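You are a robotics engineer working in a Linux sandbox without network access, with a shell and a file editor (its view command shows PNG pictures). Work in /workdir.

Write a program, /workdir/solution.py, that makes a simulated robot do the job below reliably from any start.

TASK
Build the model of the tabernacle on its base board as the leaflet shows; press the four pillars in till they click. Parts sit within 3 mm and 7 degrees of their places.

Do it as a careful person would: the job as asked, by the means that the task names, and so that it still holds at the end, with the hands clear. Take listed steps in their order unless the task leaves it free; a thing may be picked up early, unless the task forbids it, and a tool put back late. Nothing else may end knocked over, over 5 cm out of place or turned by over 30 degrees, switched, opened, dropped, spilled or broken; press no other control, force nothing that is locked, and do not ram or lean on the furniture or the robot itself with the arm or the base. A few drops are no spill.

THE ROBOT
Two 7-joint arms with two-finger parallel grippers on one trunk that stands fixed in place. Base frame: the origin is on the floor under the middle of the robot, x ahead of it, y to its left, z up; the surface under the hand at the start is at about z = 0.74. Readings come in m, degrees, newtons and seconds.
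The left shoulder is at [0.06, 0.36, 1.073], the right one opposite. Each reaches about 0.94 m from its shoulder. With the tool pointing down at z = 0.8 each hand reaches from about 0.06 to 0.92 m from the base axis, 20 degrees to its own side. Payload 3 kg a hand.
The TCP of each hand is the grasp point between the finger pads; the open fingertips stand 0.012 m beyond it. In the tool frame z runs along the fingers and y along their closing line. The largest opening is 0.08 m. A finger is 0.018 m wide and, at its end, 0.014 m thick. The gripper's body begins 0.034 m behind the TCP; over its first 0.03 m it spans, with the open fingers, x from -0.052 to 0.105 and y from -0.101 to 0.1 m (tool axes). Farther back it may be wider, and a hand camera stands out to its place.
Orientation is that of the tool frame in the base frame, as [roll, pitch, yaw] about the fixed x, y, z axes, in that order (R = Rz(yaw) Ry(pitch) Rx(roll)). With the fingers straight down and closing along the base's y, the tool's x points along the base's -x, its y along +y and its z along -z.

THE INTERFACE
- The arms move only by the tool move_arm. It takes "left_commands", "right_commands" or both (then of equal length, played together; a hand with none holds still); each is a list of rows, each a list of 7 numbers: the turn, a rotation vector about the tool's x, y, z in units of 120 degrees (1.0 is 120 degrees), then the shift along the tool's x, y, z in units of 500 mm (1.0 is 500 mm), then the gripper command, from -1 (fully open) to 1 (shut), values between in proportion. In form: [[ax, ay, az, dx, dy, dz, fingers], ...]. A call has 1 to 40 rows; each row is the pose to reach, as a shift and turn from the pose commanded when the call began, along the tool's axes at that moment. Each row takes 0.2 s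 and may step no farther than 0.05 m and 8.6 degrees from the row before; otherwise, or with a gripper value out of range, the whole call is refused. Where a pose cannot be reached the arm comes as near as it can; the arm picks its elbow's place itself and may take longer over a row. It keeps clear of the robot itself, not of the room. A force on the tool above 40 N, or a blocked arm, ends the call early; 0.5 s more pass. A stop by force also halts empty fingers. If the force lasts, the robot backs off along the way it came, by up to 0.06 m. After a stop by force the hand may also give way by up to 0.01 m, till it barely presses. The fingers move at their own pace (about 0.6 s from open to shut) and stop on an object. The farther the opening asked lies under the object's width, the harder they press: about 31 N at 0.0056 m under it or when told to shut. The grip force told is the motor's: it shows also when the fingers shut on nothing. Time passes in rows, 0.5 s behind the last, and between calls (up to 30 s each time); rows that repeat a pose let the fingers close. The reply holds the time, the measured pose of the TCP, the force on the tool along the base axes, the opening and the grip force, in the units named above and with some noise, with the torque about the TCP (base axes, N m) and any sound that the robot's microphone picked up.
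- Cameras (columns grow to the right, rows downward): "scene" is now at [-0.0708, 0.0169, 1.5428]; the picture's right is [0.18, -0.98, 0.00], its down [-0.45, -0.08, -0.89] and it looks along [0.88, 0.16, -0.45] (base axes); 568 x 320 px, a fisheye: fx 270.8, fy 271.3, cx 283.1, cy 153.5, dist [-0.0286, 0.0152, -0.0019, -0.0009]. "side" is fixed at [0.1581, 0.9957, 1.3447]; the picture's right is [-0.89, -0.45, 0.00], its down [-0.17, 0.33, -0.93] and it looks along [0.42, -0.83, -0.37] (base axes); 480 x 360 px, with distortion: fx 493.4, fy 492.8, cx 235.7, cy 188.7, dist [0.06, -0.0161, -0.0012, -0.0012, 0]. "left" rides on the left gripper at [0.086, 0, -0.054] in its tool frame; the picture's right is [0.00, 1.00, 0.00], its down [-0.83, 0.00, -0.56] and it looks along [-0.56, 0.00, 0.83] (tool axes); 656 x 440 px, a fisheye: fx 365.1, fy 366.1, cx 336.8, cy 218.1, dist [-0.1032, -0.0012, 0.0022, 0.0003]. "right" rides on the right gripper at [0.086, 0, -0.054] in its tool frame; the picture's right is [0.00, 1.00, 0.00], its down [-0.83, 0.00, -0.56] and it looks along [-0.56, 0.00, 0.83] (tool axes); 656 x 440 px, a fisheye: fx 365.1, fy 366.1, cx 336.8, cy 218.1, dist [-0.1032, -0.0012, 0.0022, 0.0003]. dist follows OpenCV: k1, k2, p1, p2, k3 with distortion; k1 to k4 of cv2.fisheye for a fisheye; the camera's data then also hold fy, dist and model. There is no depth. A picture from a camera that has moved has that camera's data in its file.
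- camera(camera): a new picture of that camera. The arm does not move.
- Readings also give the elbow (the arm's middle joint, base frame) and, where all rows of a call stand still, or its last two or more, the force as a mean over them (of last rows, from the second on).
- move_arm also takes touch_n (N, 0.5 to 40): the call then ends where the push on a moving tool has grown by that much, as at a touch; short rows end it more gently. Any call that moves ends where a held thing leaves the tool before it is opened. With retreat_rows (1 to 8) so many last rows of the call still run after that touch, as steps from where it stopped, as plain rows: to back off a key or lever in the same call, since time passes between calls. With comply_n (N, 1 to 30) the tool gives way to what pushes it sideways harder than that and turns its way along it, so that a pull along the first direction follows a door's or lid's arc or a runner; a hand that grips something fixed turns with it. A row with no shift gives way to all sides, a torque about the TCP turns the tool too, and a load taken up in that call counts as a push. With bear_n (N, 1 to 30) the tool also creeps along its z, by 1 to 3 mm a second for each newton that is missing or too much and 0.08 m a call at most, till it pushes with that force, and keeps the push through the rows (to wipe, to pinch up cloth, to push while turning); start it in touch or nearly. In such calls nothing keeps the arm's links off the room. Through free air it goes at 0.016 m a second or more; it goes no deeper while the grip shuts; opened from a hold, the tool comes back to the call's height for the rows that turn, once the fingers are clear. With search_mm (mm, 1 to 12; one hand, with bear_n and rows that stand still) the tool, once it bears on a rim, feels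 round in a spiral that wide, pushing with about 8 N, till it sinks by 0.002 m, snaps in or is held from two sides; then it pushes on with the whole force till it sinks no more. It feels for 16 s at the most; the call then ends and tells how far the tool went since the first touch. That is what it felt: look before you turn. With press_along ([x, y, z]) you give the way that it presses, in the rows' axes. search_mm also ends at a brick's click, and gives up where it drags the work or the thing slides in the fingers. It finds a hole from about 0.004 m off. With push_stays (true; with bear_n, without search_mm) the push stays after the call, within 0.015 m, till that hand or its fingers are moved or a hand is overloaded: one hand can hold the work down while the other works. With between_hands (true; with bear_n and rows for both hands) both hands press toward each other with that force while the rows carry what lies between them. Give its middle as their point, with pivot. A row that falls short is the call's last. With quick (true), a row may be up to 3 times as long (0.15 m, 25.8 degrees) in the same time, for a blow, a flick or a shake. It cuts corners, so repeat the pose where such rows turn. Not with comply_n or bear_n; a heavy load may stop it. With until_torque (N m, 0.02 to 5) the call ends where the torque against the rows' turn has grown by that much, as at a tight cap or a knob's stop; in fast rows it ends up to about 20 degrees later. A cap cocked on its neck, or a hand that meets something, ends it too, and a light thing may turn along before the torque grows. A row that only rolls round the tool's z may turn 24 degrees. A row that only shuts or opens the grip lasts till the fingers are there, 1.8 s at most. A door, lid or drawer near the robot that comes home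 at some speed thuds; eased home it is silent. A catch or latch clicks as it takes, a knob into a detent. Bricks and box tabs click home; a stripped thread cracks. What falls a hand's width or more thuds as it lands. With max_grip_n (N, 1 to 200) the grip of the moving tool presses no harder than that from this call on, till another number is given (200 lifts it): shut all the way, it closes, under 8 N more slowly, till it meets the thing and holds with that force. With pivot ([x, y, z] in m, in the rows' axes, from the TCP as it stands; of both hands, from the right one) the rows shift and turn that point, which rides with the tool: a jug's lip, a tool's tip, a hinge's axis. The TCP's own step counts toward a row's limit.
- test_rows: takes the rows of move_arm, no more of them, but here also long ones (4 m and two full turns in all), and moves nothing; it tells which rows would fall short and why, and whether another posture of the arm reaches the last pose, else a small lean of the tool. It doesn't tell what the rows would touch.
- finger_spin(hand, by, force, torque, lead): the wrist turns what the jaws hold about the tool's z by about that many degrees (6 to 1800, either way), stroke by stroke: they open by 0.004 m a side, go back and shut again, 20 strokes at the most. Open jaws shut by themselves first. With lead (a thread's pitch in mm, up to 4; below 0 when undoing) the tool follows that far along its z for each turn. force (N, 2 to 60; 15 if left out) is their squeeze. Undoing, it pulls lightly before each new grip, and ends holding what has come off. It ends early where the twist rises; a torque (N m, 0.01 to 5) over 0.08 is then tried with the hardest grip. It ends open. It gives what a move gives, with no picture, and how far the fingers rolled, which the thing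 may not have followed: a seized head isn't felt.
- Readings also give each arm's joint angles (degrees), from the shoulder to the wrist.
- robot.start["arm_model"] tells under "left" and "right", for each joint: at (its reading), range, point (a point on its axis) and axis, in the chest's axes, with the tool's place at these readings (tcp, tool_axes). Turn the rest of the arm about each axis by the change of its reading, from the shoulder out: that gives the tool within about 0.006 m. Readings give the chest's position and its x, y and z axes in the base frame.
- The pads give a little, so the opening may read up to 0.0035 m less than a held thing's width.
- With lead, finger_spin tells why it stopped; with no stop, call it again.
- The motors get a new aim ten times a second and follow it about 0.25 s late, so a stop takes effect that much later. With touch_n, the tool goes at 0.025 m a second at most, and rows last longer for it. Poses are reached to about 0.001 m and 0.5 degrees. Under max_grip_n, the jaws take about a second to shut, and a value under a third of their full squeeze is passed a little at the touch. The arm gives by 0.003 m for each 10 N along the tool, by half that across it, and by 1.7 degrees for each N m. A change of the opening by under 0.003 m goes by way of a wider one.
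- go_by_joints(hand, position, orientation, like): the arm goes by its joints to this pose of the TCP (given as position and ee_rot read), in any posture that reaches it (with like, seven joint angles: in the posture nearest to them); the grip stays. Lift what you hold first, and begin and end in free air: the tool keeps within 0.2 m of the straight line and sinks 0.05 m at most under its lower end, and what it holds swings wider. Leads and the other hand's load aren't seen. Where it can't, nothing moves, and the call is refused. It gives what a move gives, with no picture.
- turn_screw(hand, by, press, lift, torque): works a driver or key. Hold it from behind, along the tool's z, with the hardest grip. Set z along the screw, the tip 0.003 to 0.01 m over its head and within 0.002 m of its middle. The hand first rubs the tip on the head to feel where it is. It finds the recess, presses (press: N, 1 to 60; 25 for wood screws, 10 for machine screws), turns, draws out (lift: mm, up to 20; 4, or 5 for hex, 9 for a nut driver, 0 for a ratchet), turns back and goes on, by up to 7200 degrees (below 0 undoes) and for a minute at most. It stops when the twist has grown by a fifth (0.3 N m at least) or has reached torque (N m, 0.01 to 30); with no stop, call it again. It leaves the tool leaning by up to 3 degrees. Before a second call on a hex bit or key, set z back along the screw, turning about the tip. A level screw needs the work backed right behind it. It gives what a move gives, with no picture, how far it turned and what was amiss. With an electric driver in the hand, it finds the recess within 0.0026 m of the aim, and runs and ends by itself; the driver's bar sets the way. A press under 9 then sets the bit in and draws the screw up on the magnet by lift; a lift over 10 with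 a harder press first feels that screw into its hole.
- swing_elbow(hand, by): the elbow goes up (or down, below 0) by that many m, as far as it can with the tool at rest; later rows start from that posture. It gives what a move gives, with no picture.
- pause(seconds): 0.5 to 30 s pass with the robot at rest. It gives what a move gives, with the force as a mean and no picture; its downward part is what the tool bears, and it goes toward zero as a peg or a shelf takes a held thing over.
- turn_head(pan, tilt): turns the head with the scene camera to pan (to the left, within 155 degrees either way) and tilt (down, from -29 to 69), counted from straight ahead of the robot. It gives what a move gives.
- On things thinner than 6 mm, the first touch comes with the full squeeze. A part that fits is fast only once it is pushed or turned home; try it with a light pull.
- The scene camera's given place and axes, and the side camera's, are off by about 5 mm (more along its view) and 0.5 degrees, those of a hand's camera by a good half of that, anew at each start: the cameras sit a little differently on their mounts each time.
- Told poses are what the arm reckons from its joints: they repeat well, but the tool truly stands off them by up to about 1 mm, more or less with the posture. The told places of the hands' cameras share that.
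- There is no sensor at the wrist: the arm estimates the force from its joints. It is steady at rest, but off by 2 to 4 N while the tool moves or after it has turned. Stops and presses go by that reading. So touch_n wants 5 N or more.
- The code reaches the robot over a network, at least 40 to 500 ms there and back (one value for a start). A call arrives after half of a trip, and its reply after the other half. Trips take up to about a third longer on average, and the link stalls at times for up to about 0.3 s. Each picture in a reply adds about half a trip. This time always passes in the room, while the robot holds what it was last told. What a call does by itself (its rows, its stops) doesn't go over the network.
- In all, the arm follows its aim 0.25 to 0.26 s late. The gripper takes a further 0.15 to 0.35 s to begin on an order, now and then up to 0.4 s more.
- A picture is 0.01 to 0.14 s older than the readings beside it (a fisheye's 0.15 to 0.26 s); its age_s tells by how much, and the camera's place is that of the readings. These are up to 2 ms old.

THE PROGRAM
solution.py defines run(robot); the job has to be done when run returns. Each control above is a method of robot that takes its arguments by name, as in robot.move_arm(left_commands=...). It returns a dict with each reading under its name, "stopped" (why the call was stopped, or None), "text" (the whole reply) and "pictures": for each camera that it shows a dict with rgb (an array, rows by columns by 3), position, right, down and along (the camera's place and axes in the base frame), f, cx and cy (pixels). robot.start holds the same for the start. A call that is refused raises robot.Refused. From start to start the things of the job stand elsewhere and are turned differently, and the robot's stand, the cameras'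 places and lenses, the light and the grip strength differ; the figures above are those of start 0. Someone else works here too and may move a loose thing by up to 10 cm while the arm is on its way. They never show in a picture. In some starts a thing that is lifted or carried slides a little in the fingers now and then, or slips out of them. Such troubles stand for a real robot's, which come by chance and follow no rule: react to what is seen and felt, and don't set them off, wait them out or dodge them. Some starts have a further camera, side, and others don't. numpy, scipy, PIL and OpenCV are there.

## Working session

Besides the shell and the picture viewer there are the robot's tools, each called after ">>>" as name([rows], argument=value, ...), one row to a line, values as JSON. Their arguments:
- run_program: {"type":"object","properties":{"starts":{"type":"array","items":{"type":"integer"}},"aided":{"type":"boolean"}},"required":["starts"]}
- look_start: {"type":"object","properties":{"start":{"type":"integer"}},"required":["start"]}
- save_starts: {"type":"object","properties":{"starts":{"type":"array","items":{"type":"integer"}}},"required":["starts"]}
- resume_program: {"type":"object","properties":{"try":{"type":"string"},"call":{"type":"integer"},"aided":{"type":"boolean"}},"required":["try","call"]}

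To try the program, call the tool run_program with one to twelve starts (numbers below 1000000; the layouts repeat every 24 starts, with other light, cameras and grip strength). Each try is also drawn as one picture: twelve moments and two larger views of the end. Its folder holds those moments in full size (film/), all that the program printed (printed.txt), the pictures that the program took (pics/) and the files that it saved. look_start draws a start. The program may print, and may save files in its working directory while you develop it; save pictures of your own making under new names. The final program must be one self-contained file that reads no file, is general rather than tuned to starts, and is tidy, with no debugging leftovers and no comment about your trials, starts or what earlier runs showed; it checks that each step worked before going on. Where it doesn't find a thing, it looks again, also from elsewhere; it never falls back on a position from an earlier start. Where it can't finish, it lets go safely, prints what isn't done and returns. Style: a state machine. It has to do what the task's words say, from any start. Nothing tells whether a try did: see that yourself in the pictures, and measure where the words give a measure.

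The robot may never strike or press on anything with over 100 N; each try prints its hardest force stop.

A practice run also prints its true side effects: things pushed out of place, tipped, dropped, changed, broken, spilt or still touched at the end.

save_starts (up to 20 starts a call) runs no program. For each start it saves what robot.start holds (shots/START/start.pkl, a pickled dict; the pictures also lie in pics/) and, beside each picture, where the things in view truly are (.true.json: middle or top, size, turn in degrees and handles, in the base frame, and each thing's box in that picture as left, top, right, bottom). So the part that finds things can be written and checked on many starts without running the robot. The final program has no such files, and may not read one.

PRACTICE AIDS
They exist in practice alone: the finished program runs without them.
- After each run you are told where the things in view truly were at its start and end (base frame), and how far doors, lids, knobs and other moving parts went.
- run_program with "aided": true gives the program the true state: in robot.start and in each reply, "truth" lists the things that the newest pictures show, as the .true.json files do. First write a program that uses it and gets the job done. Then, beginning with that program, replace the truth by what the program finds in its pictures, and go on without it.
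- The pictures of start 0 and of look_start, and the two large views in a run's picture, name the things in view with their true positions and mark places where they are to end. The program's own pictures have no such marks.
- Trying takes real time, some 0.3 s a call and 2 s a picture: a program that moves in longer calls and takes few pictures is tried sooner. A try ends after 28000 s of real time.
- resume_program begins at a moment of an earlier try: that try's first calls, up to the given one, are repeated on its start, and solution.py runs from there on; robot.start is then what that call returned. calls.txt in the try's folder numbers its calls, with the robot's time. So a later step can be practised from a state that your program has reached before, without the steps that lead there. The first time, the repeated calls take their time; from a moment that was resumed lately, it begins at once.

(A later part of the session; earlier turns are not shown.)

```bash
cd /workdir && ls src dev && wc -l src/*.py && cat src/h_builder.py
```

```text
dev:
base.py
build.py
cal15.pkl
colstat.py
colstat2.py
colstat3.py
crop.py
dry.py
dry2.py
e1.py
e10.py
e11.py
e12.py
e13.py
e14.py
e15.py
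e2.py
e3.py
e4.py
e5.py
e6.py
e7.py
e8.py
e9.py
ed.py
fitboard.py
fitleaf.py
fitpart.py
fitpil.py
handview.py
kin.py
lg.py
lib.py
maps.py
models0.py
mounts.pkl
p1.py
p2.py
p3.py
p4.py
p5.py
pics.py
scene0.pkl
scene1.pkl
scene10.pkl
scene11.pkl
scene12.pkl
scene13.pkl
scene14.pkl
scene15.pkl
scene16.pkl
scene17.pkl
scene18.pkl
scene19.pkl
scene2.pkl
scene20.pkl
scene21.pkl
scene22.pkl
scene23.pkl
scene3.pkl
scene4.pkl
scene5.pkl
scene6.pkl
scene7.pkl
scene8.pkl
scene9.pkl
sheet.py
sheet2.py
show.py
sol_032.py
sum.py
t1.py
t10.py
t11.py
t12.py
t13.py
t14.py
t15.py
t16.py
t17.py
t18.py
t19.py
t2.py
t20.py
t21.py
t22.py
t23.py
t24.py
t25.py
t25b.py
t26.py
t27.py
t28.py
t29.py
t3.py
t30.py
t31.py
t32.py
t33.py
t34.py
t35.py
t36.py
t37.py
t38.py
t39.py
t4.py
t40.py
t41.py
t42.py
t43.py
t44.py
t45.py
t5.py
t6.py
t7.py
t8.py
t9.py
truth.py
walls0.pkl
walls1.pkl
wrap.py
x1.py
x10.py
x11.py
x12.py
x13.py
x14.py
x15.py
x2.py
x3.py
x4.py
x5.py
x5b.py
x6.py
x7.py
x8.py
x9.py

src:
a_geometry.py
b_kit.py
c_edges.py
d_silhouettes.py
e_scene.py
f_arm.py
g_planner.py
h_builder.py
   284 src/a_geometry.py
   269 src/b_kit.py
   277 src/c_edges.py
   155 src/d_silhouettes.py
   252 src/e_scene.py
   182 src/f_arm.py
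   404 src/g_planner.py
   497 src/h_builder.py
  2320 total


# ---------------------------------------------------------------- the state machine

FIRM = spread_of((0.8, 0.25, 0.5), (0.3, 0.7, 0.35))
SLIPPED = spread_of((3, 0.3, 3), (0.3, 6, 0.4))
FEELING_ROUND = [(0, 0)] + [(side * along, side * across) for along, across in ((1.2, 0), (0, 0.9), (2.2, 0), (1.4, 0.8), (1.4, -0.8))
                            for side in SIGNS]


def viewpoint(point, distance, elevation, yaw, roll=0):
    """The tool's pose at which its camera looks at the point from that far, that steeply and that way."""
    tool = turn('z', yaw) @ turn('y', elevation - 90 + CAMERA_SLANT) @ turn('x', roll) @ DOWN
    sight = apply(tool @ turn('y', -CAMERA_SLANT), UP)
    return shift(*point - distance * sight - apply(tool, CAMERA_AT)) @ tool


class State(enum.Enum):
    SURVEY = 'survey'
    CALIBRATE = 'calibrate'
    INVENTORY = 'inventory'
    CHOOSE = 'choose'
    SEARCH = 'search'
    APPROACH = 'approach'
    GRASP = 'grasp'
    SLIDE = 'slide'
    LIFT = 'lift'
    CARRY = 'carry'
    ALIGN = 'align'
    INSERT = 'insert'
    PRESS = 'press'
    RELEASE = 'release'
    CHECK = 'check'
    RECOVER = 'recover'
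    SECURE = 'secure'
    INSPECT = 'inspect'
    FINISH = 'finish'


class Builder:
    """Each state is a method that does its step, checks it and returns the next state."""

    def __init__(self, robot):
        self.sounds = []
        self.arms = self.right, self.left = Arm(robot, 'right', self.sounds), Arm(robot, 'left', self.sounds)
        self.scene, self.seats, self.views = Scene(), leaflet_seats(), []
        self.planner = Planner(self.scene, self.arms)
        self.preparations = {4: BOARD, 5: RACK}
        self.move = self.held = self.taken = self.sought = self.worksite = None
        self.attempts = self.troubles = self.setbacks = self.heard = 0

    def run(self):
        state = State.SURVEY
        while state is not State.FINISH and self.setbacks < 25:
            try:
                state = getattr(self, state.value)()
            except Dropped:
                state = self.setback(f'the {self.move.thing.kind.name} left the hand', State.RECOVER)
            except Blocked as reason:
                state = self.setback(f'a move ended early: {reason}', State.RECOVER if self.move else state)
        self.finish()

    def setback(self, what, state):
        print(what)
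        self.setbacks += 1
        return state

    # ---- getting about

    def travel(self, arm, target, load=None):
        """Takes an arm to a pose by a clear way, with the other arm at rest; says whether there is such a way."""
        way = plan_way(arm, target, self.scene.obstacles(), load)
        if way is None:
            return False
        other = self.left if arm is self.right else self.right
        if target is not arm.rest and apart(other.pose, other.rest)[0] > 0.02 and not self.travel(other, other.rest):
            return False
        for pose, joints in way:
            if max(np.divide(apart(arm.pose, pose), (2 * MM, 1))) > 1:
                arm.swing(pose, joints)
        return True

    def look_from(self, arm, tools):
        """A view from the first of the poses that the arm can safely reach, as a list; empty if there is none."""
        hand, obstacles = HAND + finger_boxes(WIDEST), self.scene.obstacles()
        for tool in tools:
            if hand.clearance(tool, obstacles)[0] > 0.012 and self.travel(arm, tool):
                return [arm.look()]
        return []

    def look_down(self, arm, x, y):
        return self.look_from(arm, [viewpoint(np.array([x - back, y, TABLE_TOP]), 0.3, 90, 180) for back in (0, 0.03, 0.06, 0.1)])

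    def look_ahead(self, arm, x, y):
        return self.look_from(arm, [viewpoint(np.array([x, y, TABLE_TOP]), 0.33, 65, 0)])

    def look_round(self, point):
        """Close views of a point from up to three sides."""
        views = []
        for side in (0, 90, -90, 180):
            if len(views) < 3:
                views += self.look_from(self.left if point[1] > 0 else self.right, [
                    viewpoint(point, distance, elevation, side + more)
                    for distance in (0.15, 0.19, 0.24) for elevation in (55, 75) for more in (0, -30, 30)])
        return views

    def hover(self, tool, load=None):
        """The pose over this one from which the hand and its load can leave or arrive sideways."""
        boxes = finger_boxes(self.move.opening) + load if load else Boxes.of([(0, 0, 18, self.move.opening / MM, 0, 12)])
        tools = np.array([shift(z=rise) @ tool for rise in np.arange(0.015, 0.2, 0.005)])
        return tools[np.argmax(boxes.clearance(tools, self.scene.obstacles()) > 0.012)]

    # ---- getting to know the scene

    def survey(self):
        """Looks over the table, each time from a little elsewhere, and finds it, the board and the leaflet."""
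        self.scene = self.planner.scene = scene = Scene()
        self.views = []
        more = 0.025 * (0, 1, -1)[self.setbacks % 3]
        for arm, y in ((self.left, 0.08), (self.right, -0.15), (self.right, -0.36)):
            self.views += self.look_ahead(arm, 0.64 + more, y + more)
        if not scene.find_table(self.views):
            return self.setback('the table is not found', State.SURVEY)
        (front, right), left = scene.low, scene.high[1]
        for arm, x, y in ((self.right, 0.27, right + 0.19), (self.right, 0.15, right + 0.43), (self.left, 0.29, left - 0.06),
                          (self.left, 0.13, left - 0.08)):
            self.views += self.look_down(arm, front + x + more, y + more)
        if not (scene.find_table(self.views) and scene.find_stand(self.views, BOARD) and scene.find_leaflet(self.views)):
            return self.setback('the board or the leaflet is not found', State.SURVEY)
        return State.CALIBRATE

    def calibrate(self):
        """Finds how each camera sits on its hand, from views of the board from many sides."""
        board = self.scene.one(BOARD)
        for arm, aside, doubt, angles in (
                (self.right, -0.02, spread_of((8, 8, 2), (0.1, 0.1, 2)),
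                 ((85, 150, 0), (56, 80, 0), (35, 0, 0), (56, 0, 25), (56, 0, -25), (75, 0, 0), (56, -80, 0))),
                (self.left, 0.1, spread_of((2, 2, 1), (0.1, 0.1, 0.2)),
                 ((85, 150, 0), (50, 60, 0), (35, 0, 0), (56, 0, -25), (75, 0, 0), (56, -80, 0)))):
            point = board.pose[:3, 3] + (-0.015, aside, BOARD_TOP * MM)
            views = [view for view in self.views if view.side == arm.side and np.linalg.norm(view.eye - point) < 0.4]
            for angle in angles:
                views += self.look_from(arm, [viewpoint(point + (-back, 0, 0), distance, *angle)
                                              for back in (0, 0.04, 0.08) for distance in (0.18, 0.2, 0.22, 0.25)])
            mount, pose, quality = calibrate(views, board.body, doubt, [self.scene.table])
            if quality < 0.65:
                return self.setback(f'the {arm.side} camera does not see the board as expected', State.SURVEY)
            arm.mount, board.pose = mount, pose
            for view in self.views:
                view.pose = view.told @ mount if view.side == arm.side else view.pose
        return State.INVENTORY

    def inventory(self):
        """Finds the rack, the holder and the small parts."""
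        scene = self.scene
        scene.find_table(self.views)
        scene.find_leaflet(self.views)
        if not all(scene.find_stand(self.views, kind) for kind in (RACK, HOLDER)):
            return self.setback('the rack or the holder is not found', State.SURVEY)
        scene.things += [Thing(kind, None) for kind in FURNITURE if not scene.all(kind)]
        scene.find_furniture(self.views)
        scene.unknown = Boxes.of([])
        for thing in scene.present():
            thing.home = thing.pose
        return State.CHOOSE

    def search(self):
        """Looks for a thing that is not where it was thought to be: round that place, and then all over the table."""
        scene, (thing, near) = self.scene, self.sought
        if thing.kind not in LOADS:
            thing.pose = thing.host = thing.place = None
        scene.unknown = Boxes.of([(*near[:2] / MM, 260, 260, 0, (scene.top + thing.kind.height) / MM + BOARD_TOP)])
        (front, right), left, views, tried = scene.low, scene.high[1], [], []
        for x, y in (near[:2], (front + 0.1, right + 0.2), (front + 0.1, left - 0.4), (front + 0.1, left - 0.15),
                     (front + 0.3, right + 0.14), (front + 0.25, left - 0.4), (front + 0.3, left - 0.1)):
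            arm, y = self.left if y > 0 else self.right, np.clip(y, right + 0.14, left)
            views += self.look_down(arm, x, y) + self.look_ahead(arm, x, y)
            if views and (self.find_stand(thing, views) if thing.kind in LOADS else self.find_part(thing, views, near, tried)):
                scene.unknown = Boxes.of([])
                return State.CHOOSE
        return self.setback(f'the {thing.kind.name} is not found', State.FINISH)

    def find_stand(self, stand, views):
        """Finds a stand anew. Where someone else has put it is its home from then on."""
        before = stand.pose
        found = self.scene.find_leaflet(views) if stand.kind is LEAFLET else self.scene.find_stand(views, stand.kind)
        stand.home = stand.pose @ inverse(before) @ stand.home
        return found

    def find_part(self, thing, views, near, tried):
        """Looks closely at the places not yet tried where the views show its colours, and where it was last."""
        scene = self.scene
        goals = [goals[0] for goals in self.planner.stand_places(thing)]
        goals += [Goal(seat.spot, scene.one(seat.host)) for seat in self.open_seats() if seat.kind is thing.kind
                  and (seat.host is BOARD or scene.one(seat.host).seat)]
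        for place in scene.strays(scene.evidence(views), thing.kind) + [near]:
            if thing.pose is None and all(np.linalg.norm((place - other)[:2]) > 0.04 for other in tried):
                tried.append(place)
                scene.recognise(self.look_round(np.r_[place[:2], scene.top + 0.02]) or views, thing, place, goals)
        return thing.pose is not None

    def seek(self, thing, near):
        self.move, self.sought = None, (thing, near)
        return State.SEARCH

    # ---- one move of one thing

    def open_seats(self):
        return [seat for seat in self.seats if all(thing.seat is not seat for thing in self.scene.things)]

    def loose_pillars(self):
        """How many of the pillars in the board have been heard to spring out again."""
        seated = sum(pillar.seat is not None for pillar in self.scene.all(PILLAR))
        return seated - self.sounds.count('snap') + self.sounds.count('pop')

    def choose(self):
        """Picks the next move."""
        scene, seats = self.scene, self.open_seats()
        self.move, self.attempts, self.troubles = None, 0, 0
        for thing in scene.things:
            if thing.pose is None:
                return self.seek(thing, scene.one(BOARD).pose[:3, 3])
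        if self.loose_pillars() > 0:
            return State.SECURE
        self.move = self.planner.push_home()
        if self.move or not seats:
            return State.APPROACH if self.move else State.INSPECT
        if seats[0].step in self.preparations:
            self.move = self.planner.draw_near(self.preparations[seats[0].step])
        if not self.move:
            self.preparations.pop(seats[0].step, None)
            moves = (self.planner.next_move(seat) for seat in seats if seat.step == seats[0].step)
            self.move = next(filter(None, moves), None)
        return State.APPROACH if self.move else self.setback(f'no way is found to fit the {seats[0].kind.name}', State.FINISH)

    def approach(self):
        """Goes over the thing and sees that it is still there."""
        scene, move, arm, thing = self.scene, self.move, self.move.arm, self.move.thing
        arm.open(min(arm.opening, move.opening))
        if not self.travel(arm, self.hover(thing.pose @ move.grip)):
            raise Blocked('no clear way to the thing')
        arm.open(move.opening)
        before, views = thing.pose, [arm.look()]
        if not scene.confirm(views, thing):
            lost = thing if thing.host and scene.refine(views, thing.root) else thing.root
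            return self.setback(f'the {lost.kind.name} is not where it was', self.seek(lost, before[:3, 3]))
        for other in scene.riders(scene.one(RACK)):
            if other.host and other is not thing and np.linalg.norm((other.pose - thing.pose)[:2, 3]) < 0.045:
                scene.refine(views, other)
        (cost,), (opening,) = entry_cost((thing.pose @ move.grip)[None], np.array([move.width]), scene.obstacles([thing]))
        distance, angle = apart(before, thing.pose)
        if distance > 5 * MM or angle > 10 or np.isinf(cost):
            return self.setback(f'the {thing.kind.name} does not stand as it was seen', State.CHOOSE)
        move.opening = opening
        arm.open(opening)
        return State.GRASP

    def grasp(self):
        """Lowers the open fingers round the thing, centres them by a close view and shuts them."""
        move, arm, thing = self.move, self.move.arm, self.move.thing
        tool = thing.pose @ move.grip
        rise = thing.pose[:3, 2] if lean_of(thing.pose) < 10 else UP
        arm.move(shift(*(arm.pose - tool)[2, 3] * rise) @ tool, 0.05, None if move.opening > move.width + 6 * MM else np.zeros(3))
        if arm.feel(tool, speed=0.025) > 2.5 * MM:
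            raise Blocked(f'the fingers do not get round the {thing.kind.name}')
        if not self.scene.confirm([arm.look()], thing, 2.5):
            arm.move(self.hover(tool))
            return self.setback(f'the {thing.kind.name} is not between the fingers', self.seek(thing.root, tool[:3, 3]))
        arm.move(thing.pose @ move.grip, 0.02, np.zeros(3))
        if thing.kind not in PUSHED and not arm.shut(move.width if move.goal.host else 0, move.width):
            raise Blocked(f'the grip on the {thing.kind.name} is not as it should be')
        return State.SLIDE if move.slides else State.LIFT

    def slide(self):
        """Slides a stand over the table, lets go of it and sees where it has come to."""
        move, arm, stand = self.move, self.move.arm, self.move.thing.root
        start = arm.pose
        try:
            arm.move(shift(*move.way) @ start, 0.012)
        finally:
            self.scene.move(stand, shift(*(arm.pose - start)[:2, 3]) @ stand.pose)
        if move.thing.kind in PUSHED:
            arm.move(shift(*-0.005 * unit(move.way)) @ arm.pose)
        arm.open(move.width + RELEASE)
        arm.move(self.hover(arm.pose))
        if not self.scene.confirm([arm.look()], stand, 7):
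            return self.seek(stand, stand.pose[:3, 3])
        self.preparations = {step: kind for step, kind in self.preparations.items()
                             if kind is not stand.kind or step > min([seat.step for seat in self.open_seats()], default=9)}
        return State.CHOOSE

    def load(self):
        return self.move.thing.kind.boxes.at(self.held)

    def aim(self, above=0.0, aside=(0, 0)):
        """The tool's pose that has the held thing so high over its goal and so many mm along and across it."""
        return shift(z=above) @ self.move.goal.pose @ spot_on(*aside, 0) @ inverse(self.held)

    def height(self):
        return (self.move.arm.pose @ self.held - self.move.goal.pose)[2, 3]

    def lead_point(self):
        """The point of the held thing that meets its seat first, in the tool's frame."""
        return apply(self.held, (0, 0, BAR * MM if self.move.thing.kind in CURTAINS else 0))

    def sight_load(self):
        """Looks where the goal's host is and how the thing lies in the hand; it may have slid down in the fingers."""
        view, kind, host = self.move.arm.look(), self.move.thing.kind, self.move.goal.host
        body = Body(kind.shape, view.tool @ self.held)
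        if host and not self.scene.confirm([view], host, 2.5, [body]):
            raise Blocked(f'the {host.kind.name} is not where it was')
        others = self.scene.bodies()
        if kind in WALLS:
            pose, share = by_planks(view, body, others, -4, 18)
            self.held = inverse(view.tool) @ pose if share > 0.5 else self.held
            return
        fit = Fit([view], Body(kind.shape, view.tool @ self.taken), others, FIRM, 1.8, view.tool)
        if fit.quality < 0.7:
            slipped = max((Fit([view], Body(kind.shape, shift(z=-drop * MM) @ view.tool @ self.taken), others, SLIPPED, 3.5, view.tool)
                           for drop in (0, 4, 8, 12)), key=lambda other: other.quality)
            if slipped.quality > fit.quality + 0.12:
                fit, self.taken = slipped, inverse(view.tool) @ slipped.pose
        self.held = inverse(view.tool) @ fit.pose

    def unwedge(self, rack):
        """Sets the held panel upright if it leans away from the rack's middle; like that it would jam in its groove."""
        arm, foot = self.move.arm, apply(self.held, (0, 0, 4 * MM))
        panel = inverse(rack.pose) @ arm.pose @ self.held
        lean, outward = np.degrees(panel[0, 2]), np.copysign(1, panel[0, 3])
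        if lean * outward > 1:
            groove = upright(*apply(arm.pose, foot), yaw_of(rack.pose))
            arm.move(groove @ turn('y', -lean - outward) @ inverse(groove) @ arm.pose, 0.01, foot)

    def lift(self):
        """Draws the thing out of its host, and puts it back if the host comes along."""
        move, arm, thing, scene = self.move, self.move.arm, self.move.thing, self.scene
        self.held = self.taken = inverse(move.grip)
        host, pose, thing.pose, thing.host, thing.place = thing.host, thing.pose, None, None, None
        if not host:
            return State.CARRY
        if host.kind is RACK:
            self.unwedge(host)
        start = arm.pose
        arm.move(shift(z=0.025) @ start, 0.03)
        views, load = [arm.look()], [Body(thing.kind.shape, arm.pose @ self.held)]
        stayed, raised = (scene.likeness(views, host, shift(z=rise) @ host.pose, arm.pose @ self.held, load) for rise in (0, 0.022))
        if raised < stayed + 0.05:
            return State.CARRY
        arm.feel(start)
        thing.failed_grips.append(move.grip)
        move.goal = Goal(inverse(host.pose) @ pose, host)
        return self.setback(f'the {host.kind.name} comes along with the {thing.kind.name}', State.RELEASE)

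    def carry(self):
        """Raises the thing and brings it over its goal."""
        arm = self.move.arm
        arm.move(self.hover(arm.pose, self.load()), 0.06)
        if not self.travel(arm, self.hover(self.aim(), self.load()), self.load()):
            raise Blocked('no clear way to the goal')
        self.sight_load()
        return State.ALIGN if self.move.goal.host else State.INSERT

    def align(self):
        """Lowers the thing to just over its goal and sets it true there by sight."""
        arm, above = self.move.arm, 3 * MM + self.move.goal.depth
        for _ in range(3):
            arm.move(self.aim(max(above, self.height())), 0.05)
            if self.height() > above + 2 * MM and arm.feel(self.aim(above), speed=0.025) > 0.02:
                break
            self.sight_load()
            distance, angle = apart(arm.pose @ self.held, shift(z=above) @ self.move.goal.pose)
            if distance < 2.2 * MM and angle < 2:
                break
        if self.height() > above + 6 * MM:
            raise Blocked(f'something is in the way of the {self.move.thing.kind.name}')
        return State.INSERT

    def insert(self):
        """Feels the thing down, and checks by its depth that it has gone in."""
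        move, arm, kind = self.move, self.move.arm, self.move.thing.kind
        depth, aside = move.goal.depth, FEELING_ROUND[self.attempts % len(FEELING_ROUND)]
        if move.goal.host:
            arm.move(self.aim(depth + 2.5 * MM, aside), 0.03, self.lead_point())
        else:
            arm.move(self.aim(self.height()), 0.05)
        self.heard, self.worksite = len(self.sounds), move.goal.pose
        hung = move.goal.seat and kind in CURTAINS
        arm.feel(shift(z=(depth - 2 * MM if hung else -4 * MM) - self.height()) @ arm.pose)
        if kind in WALLS:
            self.sight_load()
        height = self.height() + kind.shape.high[0] * abs((arm.pose @ self.held)[2, 0])
        if move.goal.seat and kind is PILLAR and height < depth - 2.2 * MM:
            return State.PRESS
        if not move.goal.host or height < (depth - 0.8 * MM if hung else 0.45 * depth):
            return State.RELEASE
        self.attempts += 1
        if self.attempts % len(FEELING_ROUND) == 0:
            raise Blocked(f'the {kind.name} does not go in')
        arm.move(shift(z=max(3 * MM, depth + 3 * MM - self.height())) @ arm.pose, 0.02)
        return State.ALIGN

    def press(self):
        """Presses a pillar home till it clicks."""
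        arm = self.move.arm
        home = shift(z=-10 * MM) @ arm.pose
        for force in (12, 18, 26):
            if self.sounds[self.heard:][-1:] == ['snap']:
                break
            arm.feel(home, force)
        if self.sounds[self.heard:][-1:] == ['snap']:
            return State.RELEASE
        self.attempts += 1
        arm.move(self.aim(self.move.goal.depth + 3 * MM), 0.02)
        return self.setback('the pillar has not clicked', State.ALIGN)

    def release(self):
        move, arm, thing = self.move, self.move.arm, self.move.thing
        arm.open(move.width + RELEASE)
        thing.pose, thing.host, self.held = move.goal.pose, move.goal.host, None
        arm.move(self.hover(arm.pose), 0.05)
        return State.CHECK

    def check(self):
        """Sees that the thing has stayed where it was put."""
        goal, thing, views = self.move.goal, self.move.thing, [self.move.arm.look()]
        if goal.seat and self.scene.confirm(views, goal.host, 2.5) and self.scene.sits(views, thing, goal.pose):
            thing.pose, thing.place = goal.pose, goal
            return State.CHOOSE
        if not self.scene.confirm(views, thing):
            return self.setback(f'the {thing.kind.name} is not where it was put', self.seek(thing, thing.pose[:3, 3]))
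        thing.detours += not goal.seat
        return self.setback(f'the {thing.kind.name} does not sit right', State.CHOOSE) if goal.seat else State.CHOOSE

    def recover(self):
        """After a move that went wrong: tries it again, puts away what is held, or rises and looks for the thing."""
        move, arm, thing = self.move, self.move.arm, self.move.thing
        thing.failed_grips.append(move.grip)
        self.troubles += 1
        if self.held is not None and arm.width:
            if self.troubles > 1:
                move.goal = self.planner.refuge(move)
            return State.CARRY if move.goal and self.troubles < 5 else State.FINISH
        near, self.held = arm.pose[:3, 3], None
        arm.open(max(arm.opening, move.opening))
        arm.step(shift(z=0.06) @ arm.pose)
        return self.seek(thing if thing.pose is None else thing.root, near)

    def poke(self, point, force):
        """Presses straight down on a point with one shut fingertip."""
        arm, tool = self.planner.fingertip_over(point + 4 * MM * UP)
        if not arm or not self.travel(arm, shift(z=0.02) @ tool):
            raise Blocked('no clear way to press')
        arm.open(0.0)
        arm.move(tool, 0.05, np.zeros(3))
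        start = arm.pose
        arm.step(shift(z=-10 * MM) @ start, 0.008, touch_n=force)
        arm.move(shift(z=0.02) @ start, 0.03)

    def secure(self):
        """Presses the pillars by their pins, from the last place of work on, till those that sprang out have clicked again."""
        pillars = sorted((pillar for pillar in self.scene.all(PILLAR) if pillar.seat),
                         key=lambda pillar: apart(pillar.pose, self.worksite)[0])
        for force, pillar in itertools.product((6, 9, 13), pillars):
            if self.loose_pillars() > 0:
                self.poke(apply(pillar.pose, (0, 0, PIN_TIP * MM)), force)
        if self.loose_pillars() > 0:
            self.sounds += ['snap'] * self.loose_pillars()
            return self.setback('a pillar has not clicked again', State.CHOOSE)
        return State.CHOOSE

    def inspect(self):
        """Looks the finished model over from above."""
        scene, board, views = self.scene, self.scene.one(BOARD), []
        for u in (-0.11, 0.0, 0.11):
            x, y, _ = apply(board.pose, (u, 0, 0))
            views += self.look_from(self.right, [viewpoint(np.array([x, y, scene.top]), 0.26, elevation, 0) for elevation in (85, 75, 65)])
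        scene.confirm(views, board)
        for thing in scene.things:
            if thing.place and not scene.sits(views, thing, thing.place.pose):
                return self.setback(f'the {thing.kind.name} is not seen in its seat', self.seek(thing, thing.pose[:3, 3]))
        return State.FINISH

    def finish(self):
        """Sets down what is still held, takes the hands away and tells what is not done."""
        for arm in self.arms:
            with contextlib.suppress(Blocked, Dropped):
                if arm.width:
                    arm.feel(shift(z=self.scene.top - arm.pose[2, 3]) @ arm.pose, speed=0.025)
                    arm.open(arm.width + RELEASE)
                    arm.move(shift(z=0.08) @ arm.pose)
                self.travel(arm, arm.rest)
        if self.open_seats():
            print('not done:', ', '.join(seat.kind.name for seat in self.open_seats()))


def run(robot):
    Builder(robot).run()
```

```bash
cd /workdir && cat src/c_edges.py && cat dev/wrap.py
```

```text
# ---------------------------------------------------------------- pictures and their edges

class View:
    """A picture of a hand camera, with the hand as it was at that time."""

    def __init__(self, side, picture, tool, gap, mount, balance):
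        self.side, self.rgb = side, np.asarray(picture['rgb'], np.float32) * np.float32(balance)
        self.focal = np.array([picture['f'], picture['fy']])
        self.middle = np.array([picture['cx'], picture['cy']])
        self.angles = np.linspace(0, 1.35, 700)
        self.radii = self.angles * np.polyval(np.r_[picture['dist'][3::-1], 1], self.angles ** 2)
        self.told = shift(*apply(tool, CAMERA_AT))
        self.told[:3, :3] = Rotation.from_matrix(np.c_[picture['right'], picture['down'], picture['along']]).as_matrix()
        self.tool, self.hand = tool, Body(hand_shape(round(gap / MM, 1)), tool)
        self.pose = self.told @ mount
        self.light = cv2.blur(self.rgb.max(2), (7, 7))
        dark = (self.rgb.max(2) < 14).astype(np.uint8)
        rows, columns = np.indices(dark.shape)
        dark &= np.hypot(columns - self.middle[0], rows - self.middle[1]) > 0.45 * dark.shape[1]
        lit = 1 - cv2.morphologyEx(dark, cv2.MORPH_OPEN, np.ones((5, 5), np.uint8))
        self.room = cv2.distanceTransform(np.pad(lit, 1), cv2.DIST_L2, 3)[1:-1, 1:-1]

    def project_own(self, points):
        aside = np.hypot(points[..., 0], points[..., 1]) + 1e-12
        radius = np.interp(np.arctan2(aside, points[..., 2]), self.angles, self.radii, right=9.0)
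        return self.middle + self.focal * points[..., :2] * (radius / aside)[..., None]

    def project(self, points):
        return self.project_own(apply(inverse(self.pose), points))

    def rays(self, pixels):
        flat = (pixels - self.middle) / self.focal
        angle = np.interp(np.linalg.norm(flat, axis=-1), self.radii, self.angles)[..., None]
        return np.concatenate([unit(flat) * np.sin(angle), np.cos(angle)], -1) @ self.pose[:3, :3].T

    def margin(self, pixels):
        """How many pixels each place lies inside the lit picture."""
        return sample(self.room, pixels)

    @property
    def eye(self):
        return self.pose[:3, 3]


def sample(image, pixels):
    """The image's values at pixel places of any array shape; zero outside of it."""
    flat = np.asarray(pixels, np.float32).reshape(-1, 2)
    padded = np.zeros((len(flat) // 512 * 512 + 512, 2), np.float32)
    padded[:len(flat)] = flat
    values = cv2.remap(image, padded.reshape(-1, 512, 2), None, cv2.INTER_LINEAR)
    return values.reshape(len(padded), -1)[:len(flat)].reshape(np.shape(pixels)[:-1] + image.shape[2:])


def tint(rgb):
    """Colour without brightness, on a scale where a colour cast is only an offset."""
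    logs = np.log(np.asarray(rgb, np.float32) + 10)
    return logs - logs.mean(-1, keepdims=True)


TINTS = tint(list(COLOURS.values()))
LIGHTNESS = np.log(np.mean(list(COLOURS.values()), 1))


class Outline:
    """The edge points of a body that a view should show, and where the picture does show them."""

    def __init__(self, view, body, others):
        self.view, shape = view, body.shape
        sight = shape.points - apply(inverse(body.pose), view.eye)
        left, right = np.sum(sight * shape.left, 1) < 0, np.sum(sight * shape.right, 1) < 0
        index = np.flatnonzero(np.where(shape.facet, left != right, left | right))
        points = apply(body.pose, shape.points[index])
        pixels = view.project(points)
        along = view.project(points + shape.tangents[index] @ body.pose[:3, :3].T * MM) - pixels
        keep = (view.margin(pixels) > 5) & (np.linalg.norm(along, axis=1) > 0.25)
        index, points, pixels, along = index[keep], points[keep], pixels[keep], along[keep]
        across = unit(along) @ np.array([[0.0, 1.0], [-1.0, 0.0]])
        probes = view.rays(pixels + np.array([-1.6, -0.3, 0.3, 1.6])[:, None, None] * across).reshape(-1, 3)
        depth, paint, normal, owner = (a.reshape((5, len(index)) + a.shape[1:]) for a in cast(
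            view.eye, np.r_[probes, unit(points - view.eye)], [body] + others))
        seen = (depth[4] > np.linalg.norm(points - view.eye, axis=1) - 0.4 * MM) & (owner[1:3] == 0).any(0)
        seen &= (paint != PAINT['hidden']).all(0) & (paint[0] == paint[1]) & (paint[2] == paint[3])
        crease = (np.sum(normal[1] * normal[2], 1) < 0.6) & (np.sum(normal[0] * normal[3], 1) < 0.6)
        keep = seen & ((paint[1] != paint[2]) | crease)
        self.index, self.across, self.paints = index[keep], across[keep], paint[1:3, keep]
        self.points = shape.points[self.index]
        self.contrast = TINTS[self.paints[1]] - TINTS[self.paints[0]]
        self.coloured = (np.linalg.norm(self.contrast, axis=1) > 0.2) & (self.paints > 0).all(0)
        self.worth = shape.share[self.index] * np.minimum(1, np.linalg.norm(along[keep], axis=1) / 2)
        self.worth *= np.where(self.paints[0] == self.paints[1], 0.25, 1.0)
        self.worth *= np.clip((sample(view.light, pixels[keep]) - 10) / 25, 0.1, 1)
        self.outer = (owner[1] != owner[2])[keep] & self.coloured
        self.scale = view.focal[0] / np.linalg.norm(points[keep] - view.eye, axis=1)
        outward = (owner[1] == 0)[keep].astype(float) - (owner[2] == 0)[keep]
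        self.swelling = np.c_[outward, outward * self.scale]
        self.found, self.weight = pixels[keep], np.zeros(len(self.index))

    def search(self, pose, reach):
        """Looks across each edge, with the body at this pose, for the likeliest step in colour within reach pixels."""
        self.reach = reach = np.broadcast_to(reach, len(self.index))
        if not len(self.index):
            return self
        pixels = self.view.project(apply(pose, self.points))
        steps = np.arange(-np.ceil(reach.max()) - 3, np.ceil(reach.max()) + 3.1, 0.5)
        line = pixels[:, None] + steps[:, None] * self.across[:, None]
        along = (self.across @ np.array([[0.0, 1.0], [-1.0, 0.0]]))[:, None]
        rgb = sum(sample(self.view.rgb, line + k * along) for k in (-1.2, 0, 1.2)) / 3
        before, after = (rgb[:, :-12] + rgb[:, 2:-10]) / 2, (rgb[:, 10:-2] + rgb[:, 12:]) / 2
        slope = (rgb[:, 7:-5] + rgb[:, 8:-4] - rgb[:, 4:-8] - rgb[:, 5:-7]) / 2
        steps, size = steps[6:-6], np.linalg.norm(self.contrast, axis=1)[:, None]
        match = np.einsum('nkc,nc->nk', tint(after) - tint(before), unit(self.contrast)) / (0.6 * size + 1e-6)
        lighter = (LIGHTNESS[self.paints[1]] - LIGHTNESS[self.paints[0]])[:, None] * (self.paints > 0).all(0)[:, None]
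        plain = np.where((np.abs(lighter) > 0.2) & (lighter * slope.sum(2) < 0), 0.1, 1.0)
        gate = np.where(self.coloured[:, None], np.clip(match, 0, 1) ** 2, plain)
        steep = np.linalg.norm(slope, axis=2)
        strength = np.minimum(steep / (rgb.mean((1, 2))[:, None] + 25), 0.5) ** 0.5 * gate
        peak = (steep >= np.roll(steep, 1, 1)) & (steep >= np.roll(steep, -1, 1)) & (steep > 5)
        peak[:, [0, -1]] = False
        peak &= (np.abs(steps) < reach[:, None] + 0.5) & (self.view.margin(line[:, 6:-6]) > 4)
        score = peak * strength * np.exp(-0.5 * (steps / reach[:, None]) ** 2)
        rows, best = np.arange(len(score)), np.clip(score.argmax(1), 1, len(steps) - 2)
        a, b, c = (steep[rows, best + k] for k in (-1, 0, 1))
        offset = steps[best] + 0.5 * np.clip((a - c) / (2 * (a - 2 * b + c) - 1e-6), -0.5, 0.5)
        self.found = pixels + offset[:, None] * self.across
        self.weight = self.worth * np.clip((strength[rows, best] * peak[rows, best] - 0.1) / 0.35, 0, 1)
        self.weight *= np.where(self.outer, 1.0, np.minimum(1.0, (4 / reach) ** 3))
        return self

    def misses(self, in_camera):
        """How many pixels each found edge lies from the model's, with the body at this pose in the camera's frame."""
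        return np.sum((self.view.project_own(apply(in_camera, self.points)) - self.found) * self.across, 1)


def settle(misses, weights, x, spread, scale, rounds=3):
    """Robust least squares: minimises the weighted misses, with a prior of the given spread around zero."""
    x, spread = np.array(x, float), np.asarray(spread, float)
    steps = np.minimum(spread, 1.0) * 1e-3
    for _ in range(rounds):
        now = misses(x)
        slopes = np.array([(misses(x + step) - now) / step.sum() for step in np.diag(steps)]).T * spread
        robust = weights / (1 + (now / scale) ** 2) ** 2
        normal = slopes.T @ (slopes * robust[:, None]) + np.eye(len(x))
        x -= spread * np.linalg.solve(normal, slopes.T @ (robust * now) + x / spread)
    return x, spread * np.sqrt(np.diag(np.linalg.inv(normal)))


def spread_of(millimetres, degrees):
    """How far a pose may be off along and about its three axes."""
    return np.r_[np.broadcast_to(millimetres, 3) * MM, np.broadcast_to(degrees, 3)]


def agreement(outlines, misses):
    """The share of the expected edges that are found where they should be."""
    hits = np.concatenate([outline.weight for outline in outlines]) * np.exp(-0.5 * (misses / 1.2) ** 2)
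    return hits.sum() / (sum(outline.worth.sum() for outline in outlines) + 3)


class Fit:
    """The pose of a body refined by the edges that some views show within reach mm of its own.

    The spread is meant in the frame, else in the body's axes. The outline may swell or shrink a little, in pixels
    and in size, so that this isn't taken for a change in distance.
    """

    SWELL = (0.3, 0.12 * MM)

    def __init__(self, views, body, others, spread, reach, frame=None):
        frame = body.pose if frame is None else frame
        within = inverse(frame) @ body.pose
        cameras = [inverse(view.pose) @ frame for view in views]

        def misses(x):
            return np.concatenate([outline.misses(camera @ nudge(x[:6]) @ within) + outline.swelling @ x[6:]
                                   for outline, camera in zip(outlines, cameras)])

        x, self.pose = np.zeros(8), body.pose
        for number, power in enumerate(np.linspace(1, 0, 5)):
            if number % 2 == 0:
                outlines = [Outline(view, Body(body.shape, self.pose), others + [view.hand]) for view in views]
            for outline in outlines:
                outline.search(self.pose, 2 * np.clip(reach * MM * outline.scale / 2, 2, 20) ** power)
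            weights, reaches = (np.concatenate([getattr(o, name) for o in outlines]) for name in ('weight', 'reach'))
            x, self.doubt = settle(misses, 0.5 * weights, x, np.r_[spread, self.SWELL], reaches / 2.5)
            self.pose = frame @ nudge(x[:6]) @ within
        self.six, self.outlines, self.quality = x, outlines, agreement(outlines, misses(x))
        self.hidden = sum(outline.worth.sum() for outline in outlines) < 13


def best_fit(views, body, others, spread, reach, frame=None):
    """A fit within that reach; if it is poor, the best of it and of fits with other reaches."""
    best = Fit(views, body, others, spread, reach, frame)
    for factor in (0.5, 1.8):
        if best.quality < 0.62:
            other = Fit(views, body, others, spread, factor * reach, frame)
            best = other if other.quality > best.quality + 0.03 else best
    return best


def by_planks(view, wall, others, inertia):
    """The pose of a wall, seen edge on, at which the joints of its planks and its lower corner lie on lines in the picture.

    The wall is only moved in its own plane, and only if that explains the picture better by more than the inertia.
    """
    def at(image, points):
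        return sample(image, view.project(apply(wall.pose, points * MM)))

    (half, _, top), eye = wall.shape.high / MM, apply(inverse(wall.pose), view.eye) / MM
    outward = np.array([np.sign(eye[0]), 0, 0])
    corner = max([outward * (half - 0.2) + 10 * UP, outward * (half - 4.4)], key=lambda point: outward @ unit(point - eye))
    marks = np.r_[np.linspace(-half, half, round(half / 6.25) + 1).clip(0.8 - half)[:, None] * outward + top * UP, [corner]]
    sights = apply(wall.pose, (marks[:, None] + np.outer((-3, 0, 3, 7), outward)) * MM).reshape(-1, 3) - view.eye
    depth, paint = cast(view.eye, unit(sights), others)[:2]
    weights = 1.0 * (depth > np.linalg.norm(sights, axis=1)).reshape(-1, 4).all(1)
    weights[-1] *= 4 * (outward @ eye > half + 5 and PAINT['gold'] not in paint[-4:])

    along, drop, tilt = (a.reshape(-1, 1) for a in np.mgrid[-6:6:61j, -4:18:89j, -4:4:17j])
    (x, _, z), pivot = marks.T, top - 15
    points = np.stack([x + along + np.radians(tilt) * (z - pivot), 0 * x * drop, z - drop - np.radians(tilt) * x], -1)
    logs = np.log(cv2.GaussianBlur(view.rgb, (0, 0), 0.7) + 20)
    slopes = np.linalg.norm(np.dstack([cv2.Sobel(logs, -1, k, 1 - k) / 8 for k in (0, 1)]), axis=2)
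    lines = cv2.GaussianBlur(slopes, (0, 0), 1.3)
    plain = np.percentile(at(lines, np.linspace(marks[0], marks[-2], 200)), 40) + 0.002
    between = np.minimum(*(at(lines, points + side * 6 * outward) for side in SIGNS))
    seen = np.log(np.clip(at(lines, points) / np.maximum(between, plain), 1, 12))
    gold = np.float32(tint(view.rgb) @ TINTS[PAINT['gold']])
    level = max(0.2, np.median(at(gold, outward * half + np.outer(range(18, 40), UP))))
    inside, outside = (np.clip(2.5 * at(gold, points[:, -1] + side * 1.3 * outward) / level - 0.9, 0, 1) for side in SIGNS)
    seen[:, -1] *= inside * (1 - outside)

    odd = (0.6 * np.log(1 + (along / 1.2) ** 2 + (drop / 0.6) ** 2) + 0.8 * np.log(1 + (tilt / 0.6) ** 2)).ravel()
    best = np.argmax(seen @ weights - odd - inertia * (odd > 1e-6))
    if (seen[best] > 0.5) @ weights < 0.45 * (weights.sum() + 1):
        return wall.pose
    return wall.pose @ spot_on(along[best, 0], 0, pivot - drop[best, 0]) @ turn('y', tilt[best, 0]) @ spot_on(0, 0, -pivot)


def pad_edges(view, picture, reach):
    """Where the picture shows the open fingers' dark pads meet their light backs, and the directions across those edges."""
    pixels, along, outward = (view.project(apply(view.tool, PAD_EDGES + offset * MM)) for offset in (0, PAD_ALONG, PAD_OUTWARD))
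    across = unit(along - pixels) @ np.array([[0.0, 1.0], [-1.0, 0.0]])
    across *= np.sign(np.sum(across * (outward - pixels), 1))[:, None]
    steps = np.arange(-reach, reach + 0.1, 0.2)
    line = pixels[:, None] + steps[:, None] * across[:, None]
    rise = sample(picture, line + across[:, None]) - sample(picture, line - across[:, None])
    return line[np.arange(len(line)), rise.argmax(1)], across


def calibrate(views, board, doubt, others):
    """Finds how a camera sits on its hand, and the board's pose within the doubt.

    Views of the board from many sides tell how the camera is turned, and the open fingers in them where it is.
    """
    def cameras(x):
        return [view.told @ nudge(x[6:12]) @ nudge(six) for view, six in zip(views, x[12:].reshape(-1, 6))]

    def misses(x):
        pose = board.pose @ nudge(x[:6])
        pads = views[0].project_own(apply(inverse(views[0].told @ nudge(x[6:12])) @ views[0].tool, PAD_EDGES))
        return np.concatenate([outline.misses(inverse(camera) @ pose) for outline, camera in zip(outlines, cameras(x))]
                              + [np.sum((pads - found) * across, 1)])

    spread = np.r_[doubt, spread_of(3, 0.5), np.tile(spread_of(0.5, 0.08), len(views))]
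    x, picture = np.zeros(len(spread)), np.mean([view.rgb for view in views], (0, 3))
    for reach in (30, 18, 10, 6, 4, 3, 2):
        body = Body(board.shape, board.pose @ nudge(x[:6]))
        views[0].pose = views[0].told @ nudge(x[6:12])
        found, across = pad_edges(views[0], picture, max(reach, 8))
        for view, camera in zip(views, cameras(x)):
            view.pose = camera
        outlines = [Outline(view, body, others + [view.hand]).search(body.pose, reach) for view in views]
        weights = np.concatenate([outline.weight for outline in outlines])
        scales = np.maximum(reach / 2.5, np.r_[np.full(len(weights), 0.8), np.full(len(found), 3)])
        x = settle(misses, np.r_[0.5 * weights, np.ones(len(found))], x, spread, scales, 2)[0]
    on_board, on_pads = np.split(misses(x), [-len(found)])
    return nudge(x[6:12]), board.pose @ nudge(x[:6]), min(agreement(outlines, on_board), np.mean(np.abs(on_pads) < 1))


# ======== dev wrapper ========
import pickle, time, traceback, io, sys
np.set_printoptions(precision=1, suppress=True, linewidth=200)
_LOG=open('log.txt','w'); _SHOTS=[]; _B=[]; _CALLS=[0]; _T=[0]; _TRUTH=[None]
_KINDS={k.name:k for k in (BOARD,RACK,HOLDER,LEAFLET,PILLAR)+FURNITURE+WALLS+CURTAINS}
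def log(*a): print(*a,file=_LOG,flush=True)
def _snap_scene(b):
    sc=b.scene; T=sc.things
    return dict(low=sc.low,high=sc.high,room=(sc.room.frames,sc.room.halves),things=[(t.kind.name,t.pose,T.index(t.host) if t.host else None,b.seats.index(t.seat) if t.seat else None,t.home,t.detours) for t in T],
        mounts=[a.mount for a in b.arms],bal=[list(a.balances) for a in b.arms],prep=list(b.preparations),held=b.held,open=[a.opening for a in b.arms],
        move=b.move and dict(thing=T.index(b.move.thing),grip=b.move.grip,goal=b.move.goal.pose,side=b.move.arm.side))
class _Robot:
    def __init__(s,r): s._r=r; s.start=r.start; s.Refused=r.Refused
    def __getattr__(s,name):
        f=getattr(s._r,name)
        def g(**kw):
            _CALLS[0]+=1
            try: rep=f(**kw)
            except s.Refused as e: log('   REFUSED',name,e); raise
            _T[0]=rep.get('t',_T[0])
            if name=='camera':
                _TRUTH[0]=rep.get('truth'); b=_B[0]; a=[a for a in b.arms if a.side==kw['camera']][0]
                _SHOTS.append(dict(call=_CALLS[0],side=a.side,pic=rep['pictures'][a.side],p=a.pose[:3,3],R=a.pose[:3,:3],gap=a.gap,truth=rep.get('truth'),state=_snap_scene(b),tag=b._state))
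                log('   pic',len(_SHOTS)-1,'call',_CALLS[0])
            heard=[l for l in rep.get('text','').splitlines() if l.startswith('heard')]
            if rep.get('stopped') or heard: log('   call',_CALLS[0],name,'stopped:',(rep.get('stopped') or '')[:90],*heard)
            return rep
        return g
_Fit=Fit
class Fit(_Fit):
    def __init__(s,views,body,others,spread,reach,frame=None):
        _Fit.__init__(s,views,body,others,spread,reach,frame)
        name=[k for k,v in _KINDS.items() if v.shape is body.shape]
        log('   fit',name[0] if name else '?','hand' if frame is not None else '','r%.0f q%.2f'%(reach,s.quality),s.six[:3]*1e3,s.six[3:6],'n%d'%sum(o.worth.sum() for o in s.outlines))
_locate=locate
def locate(*a):
    m=_locate(*a); log('   locate share %.2f'%m.share); return m
_bp=by_planks
def by_planks(view,wall,*a):
    r=_bp(view,wall,*a); d=six_of(inverse(wall.pose)@r[0]); log('   planks x %.1f z %.1f tilt %.1f share %.2f'%(d[0]*1e3,d[2]*1e3,d[4],r[1])); return r
_cal=calibrate
def calibrate(*a):
    r=_cal(*a); log('   calibrate',len(a[0]),six_of(r[0])*[1e3,1e3,1e3,1,1,1],'z %.1f q %.2f'%(r[1][2,3]*1e3,r[2])); return r
_feel=Arm.feel
def _f(s,*a,**k):
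    r=_feel(s,*a,**k); b=_B[0]
    if b.held is not None: log('   feel ->',(s.pose@b.held-b.move.goal.pose)[:3,3]*1e3,'F',s.force,'gap %.1f'%(s.gap*1e3))
    return r
Arm.feel=_f
_shut=Arm.shut
def _s(s,l,w):
    r=_shut(s,l,w); log('   shut %.1f for %.1f'%(s.gap*1e3,w*1e3)); return r
Arm.shut=_s
_step=Arm.step
def _st(s,target,*a,**k):
    d0=six_of(inverse(target)@s.pose); r=_step(s,target,*a,**k); d=six_of(inverse(target)@s.pose)
    if r and not k: _STEPS.append((_CALLS[0],d0,d))
    return r
Arm.step=_st; _STEPS=[]
_CKPT={}
def _wrap(name):
    f=getattr(Builder,name)
    def g(s):
        s._state=name; t0=time.process_time()
        if name=='choose': _CKPT[_CALLS[0]]=_snap_scene(s)
        m=s.move
        log('%s call %d t %.0f'%(name.upper(),_CALLS[0],_T[0]))
        r=f(s)
        if name=='choose' and s.move:
            m=s.move; T=m.thing.pose@m.grip
            log('  => %s %s %s cost %.1f slant %.0f open %.0f/%.0f at %s to %s (%.0fs)'%(m.arm.side,m.thing.kind.name,'SLIDE' if m.slides else 'seat' if m.goal.seat else 'ASIDE',m.cost,np.degrees(np.arccos(min(1,-T[2,2]))),m.width*1e3,m.opening*1e3,m.thing.pose[:3,3]*1e3,m.goal.pose[:3,3]*1e3,time.process_time()-t0))
        return r
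    setattr(Builder,name,g)
for _st in State: _wrap(_st.value)
_setback=Builder.setback
def _sb(s,what,state): log('SETBACK',what); print('[%d]'%_CALLS[0],end=' '); return _setback(s,what,state)
Builder.setback=_sb
def _restore(b,d):
    sc=b.scene; sc.low,sc.high=d['low'],d['high']; sc.room=Boxes(*d['room']); sc.unknown=Boxes.of([])
    c=np.round(sc.room.frames[0,:3,3]*1e3,3); h=sc.room.halves[0]*1e3
    sc.table=Body(Shape(block(c[0],c[1],2*h[0],2*h[1],c[2]-h[2],c[2]+h[2],'table'),1.0),np.eye(4))
    sc.things[:]=[Thing(_KINDS[t[0]],t[1]) for t in d['things']]
    for t,(k,p,h,s,home,det) in zip(sc.things,d['things']):
        t.host=None if h is None else sc.things[h]; t.home=home; t.detours=det
    for t,(k,p,h,s,home,det) in zip(sc.things,d['things']):
        if s is not None: t.place=min((Goal(b.seats[s].spot@turn('z',y),t.host,b.seats[s].depth,b.seats[s]) for y in np.arange(0,360,360/t.kind.turns)),key=lambda g:apart(g.pose,t.pose)[1])
    for a,m,bal,o in zip(b.arms,d['mounts'],d['bal'],d['open']): a.mount,a.balances,a.opening=m,bal,o
    b.sounds+=['snap']*sum(t.seat is not None for t in sc.all(PILLAR))
    b.preparations={k:v for k,v in b.preparations.items() if k in d['prep']}
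def run(robot):
    b=Builder(_Robot(robot)); _B.append(b); t0=time.time()
    if RESUME:
        import base64
        _CALLS[0]=RESUME[0]; _restore(b,pickle.loads(base64.b64decode(RESUME[1]))); b.survey=lambda: State.CHOOSE
    try: b.run()
    except Exception: print(traceback.format_exc()[-1500:]); log(traceback.format_exc())
    finally:
        for s in _SHOTS: s['pic']=dict(s['pic'],rgb=cv2.imencode('.png',np.asarray(s['pic']['rgb']))[1])
        pickle.dump(dict(shots=_SHOTS,ckpt=_CKPT,steps=_STEPS,end=_snap_scene(b)),open('dump.pkl','wb'))
        print('calls %d sim %.0f s real %.0f s open seats %d'%(_CALLS[0],_T[0],time.time()-t0,len(b.open_seats())))
```

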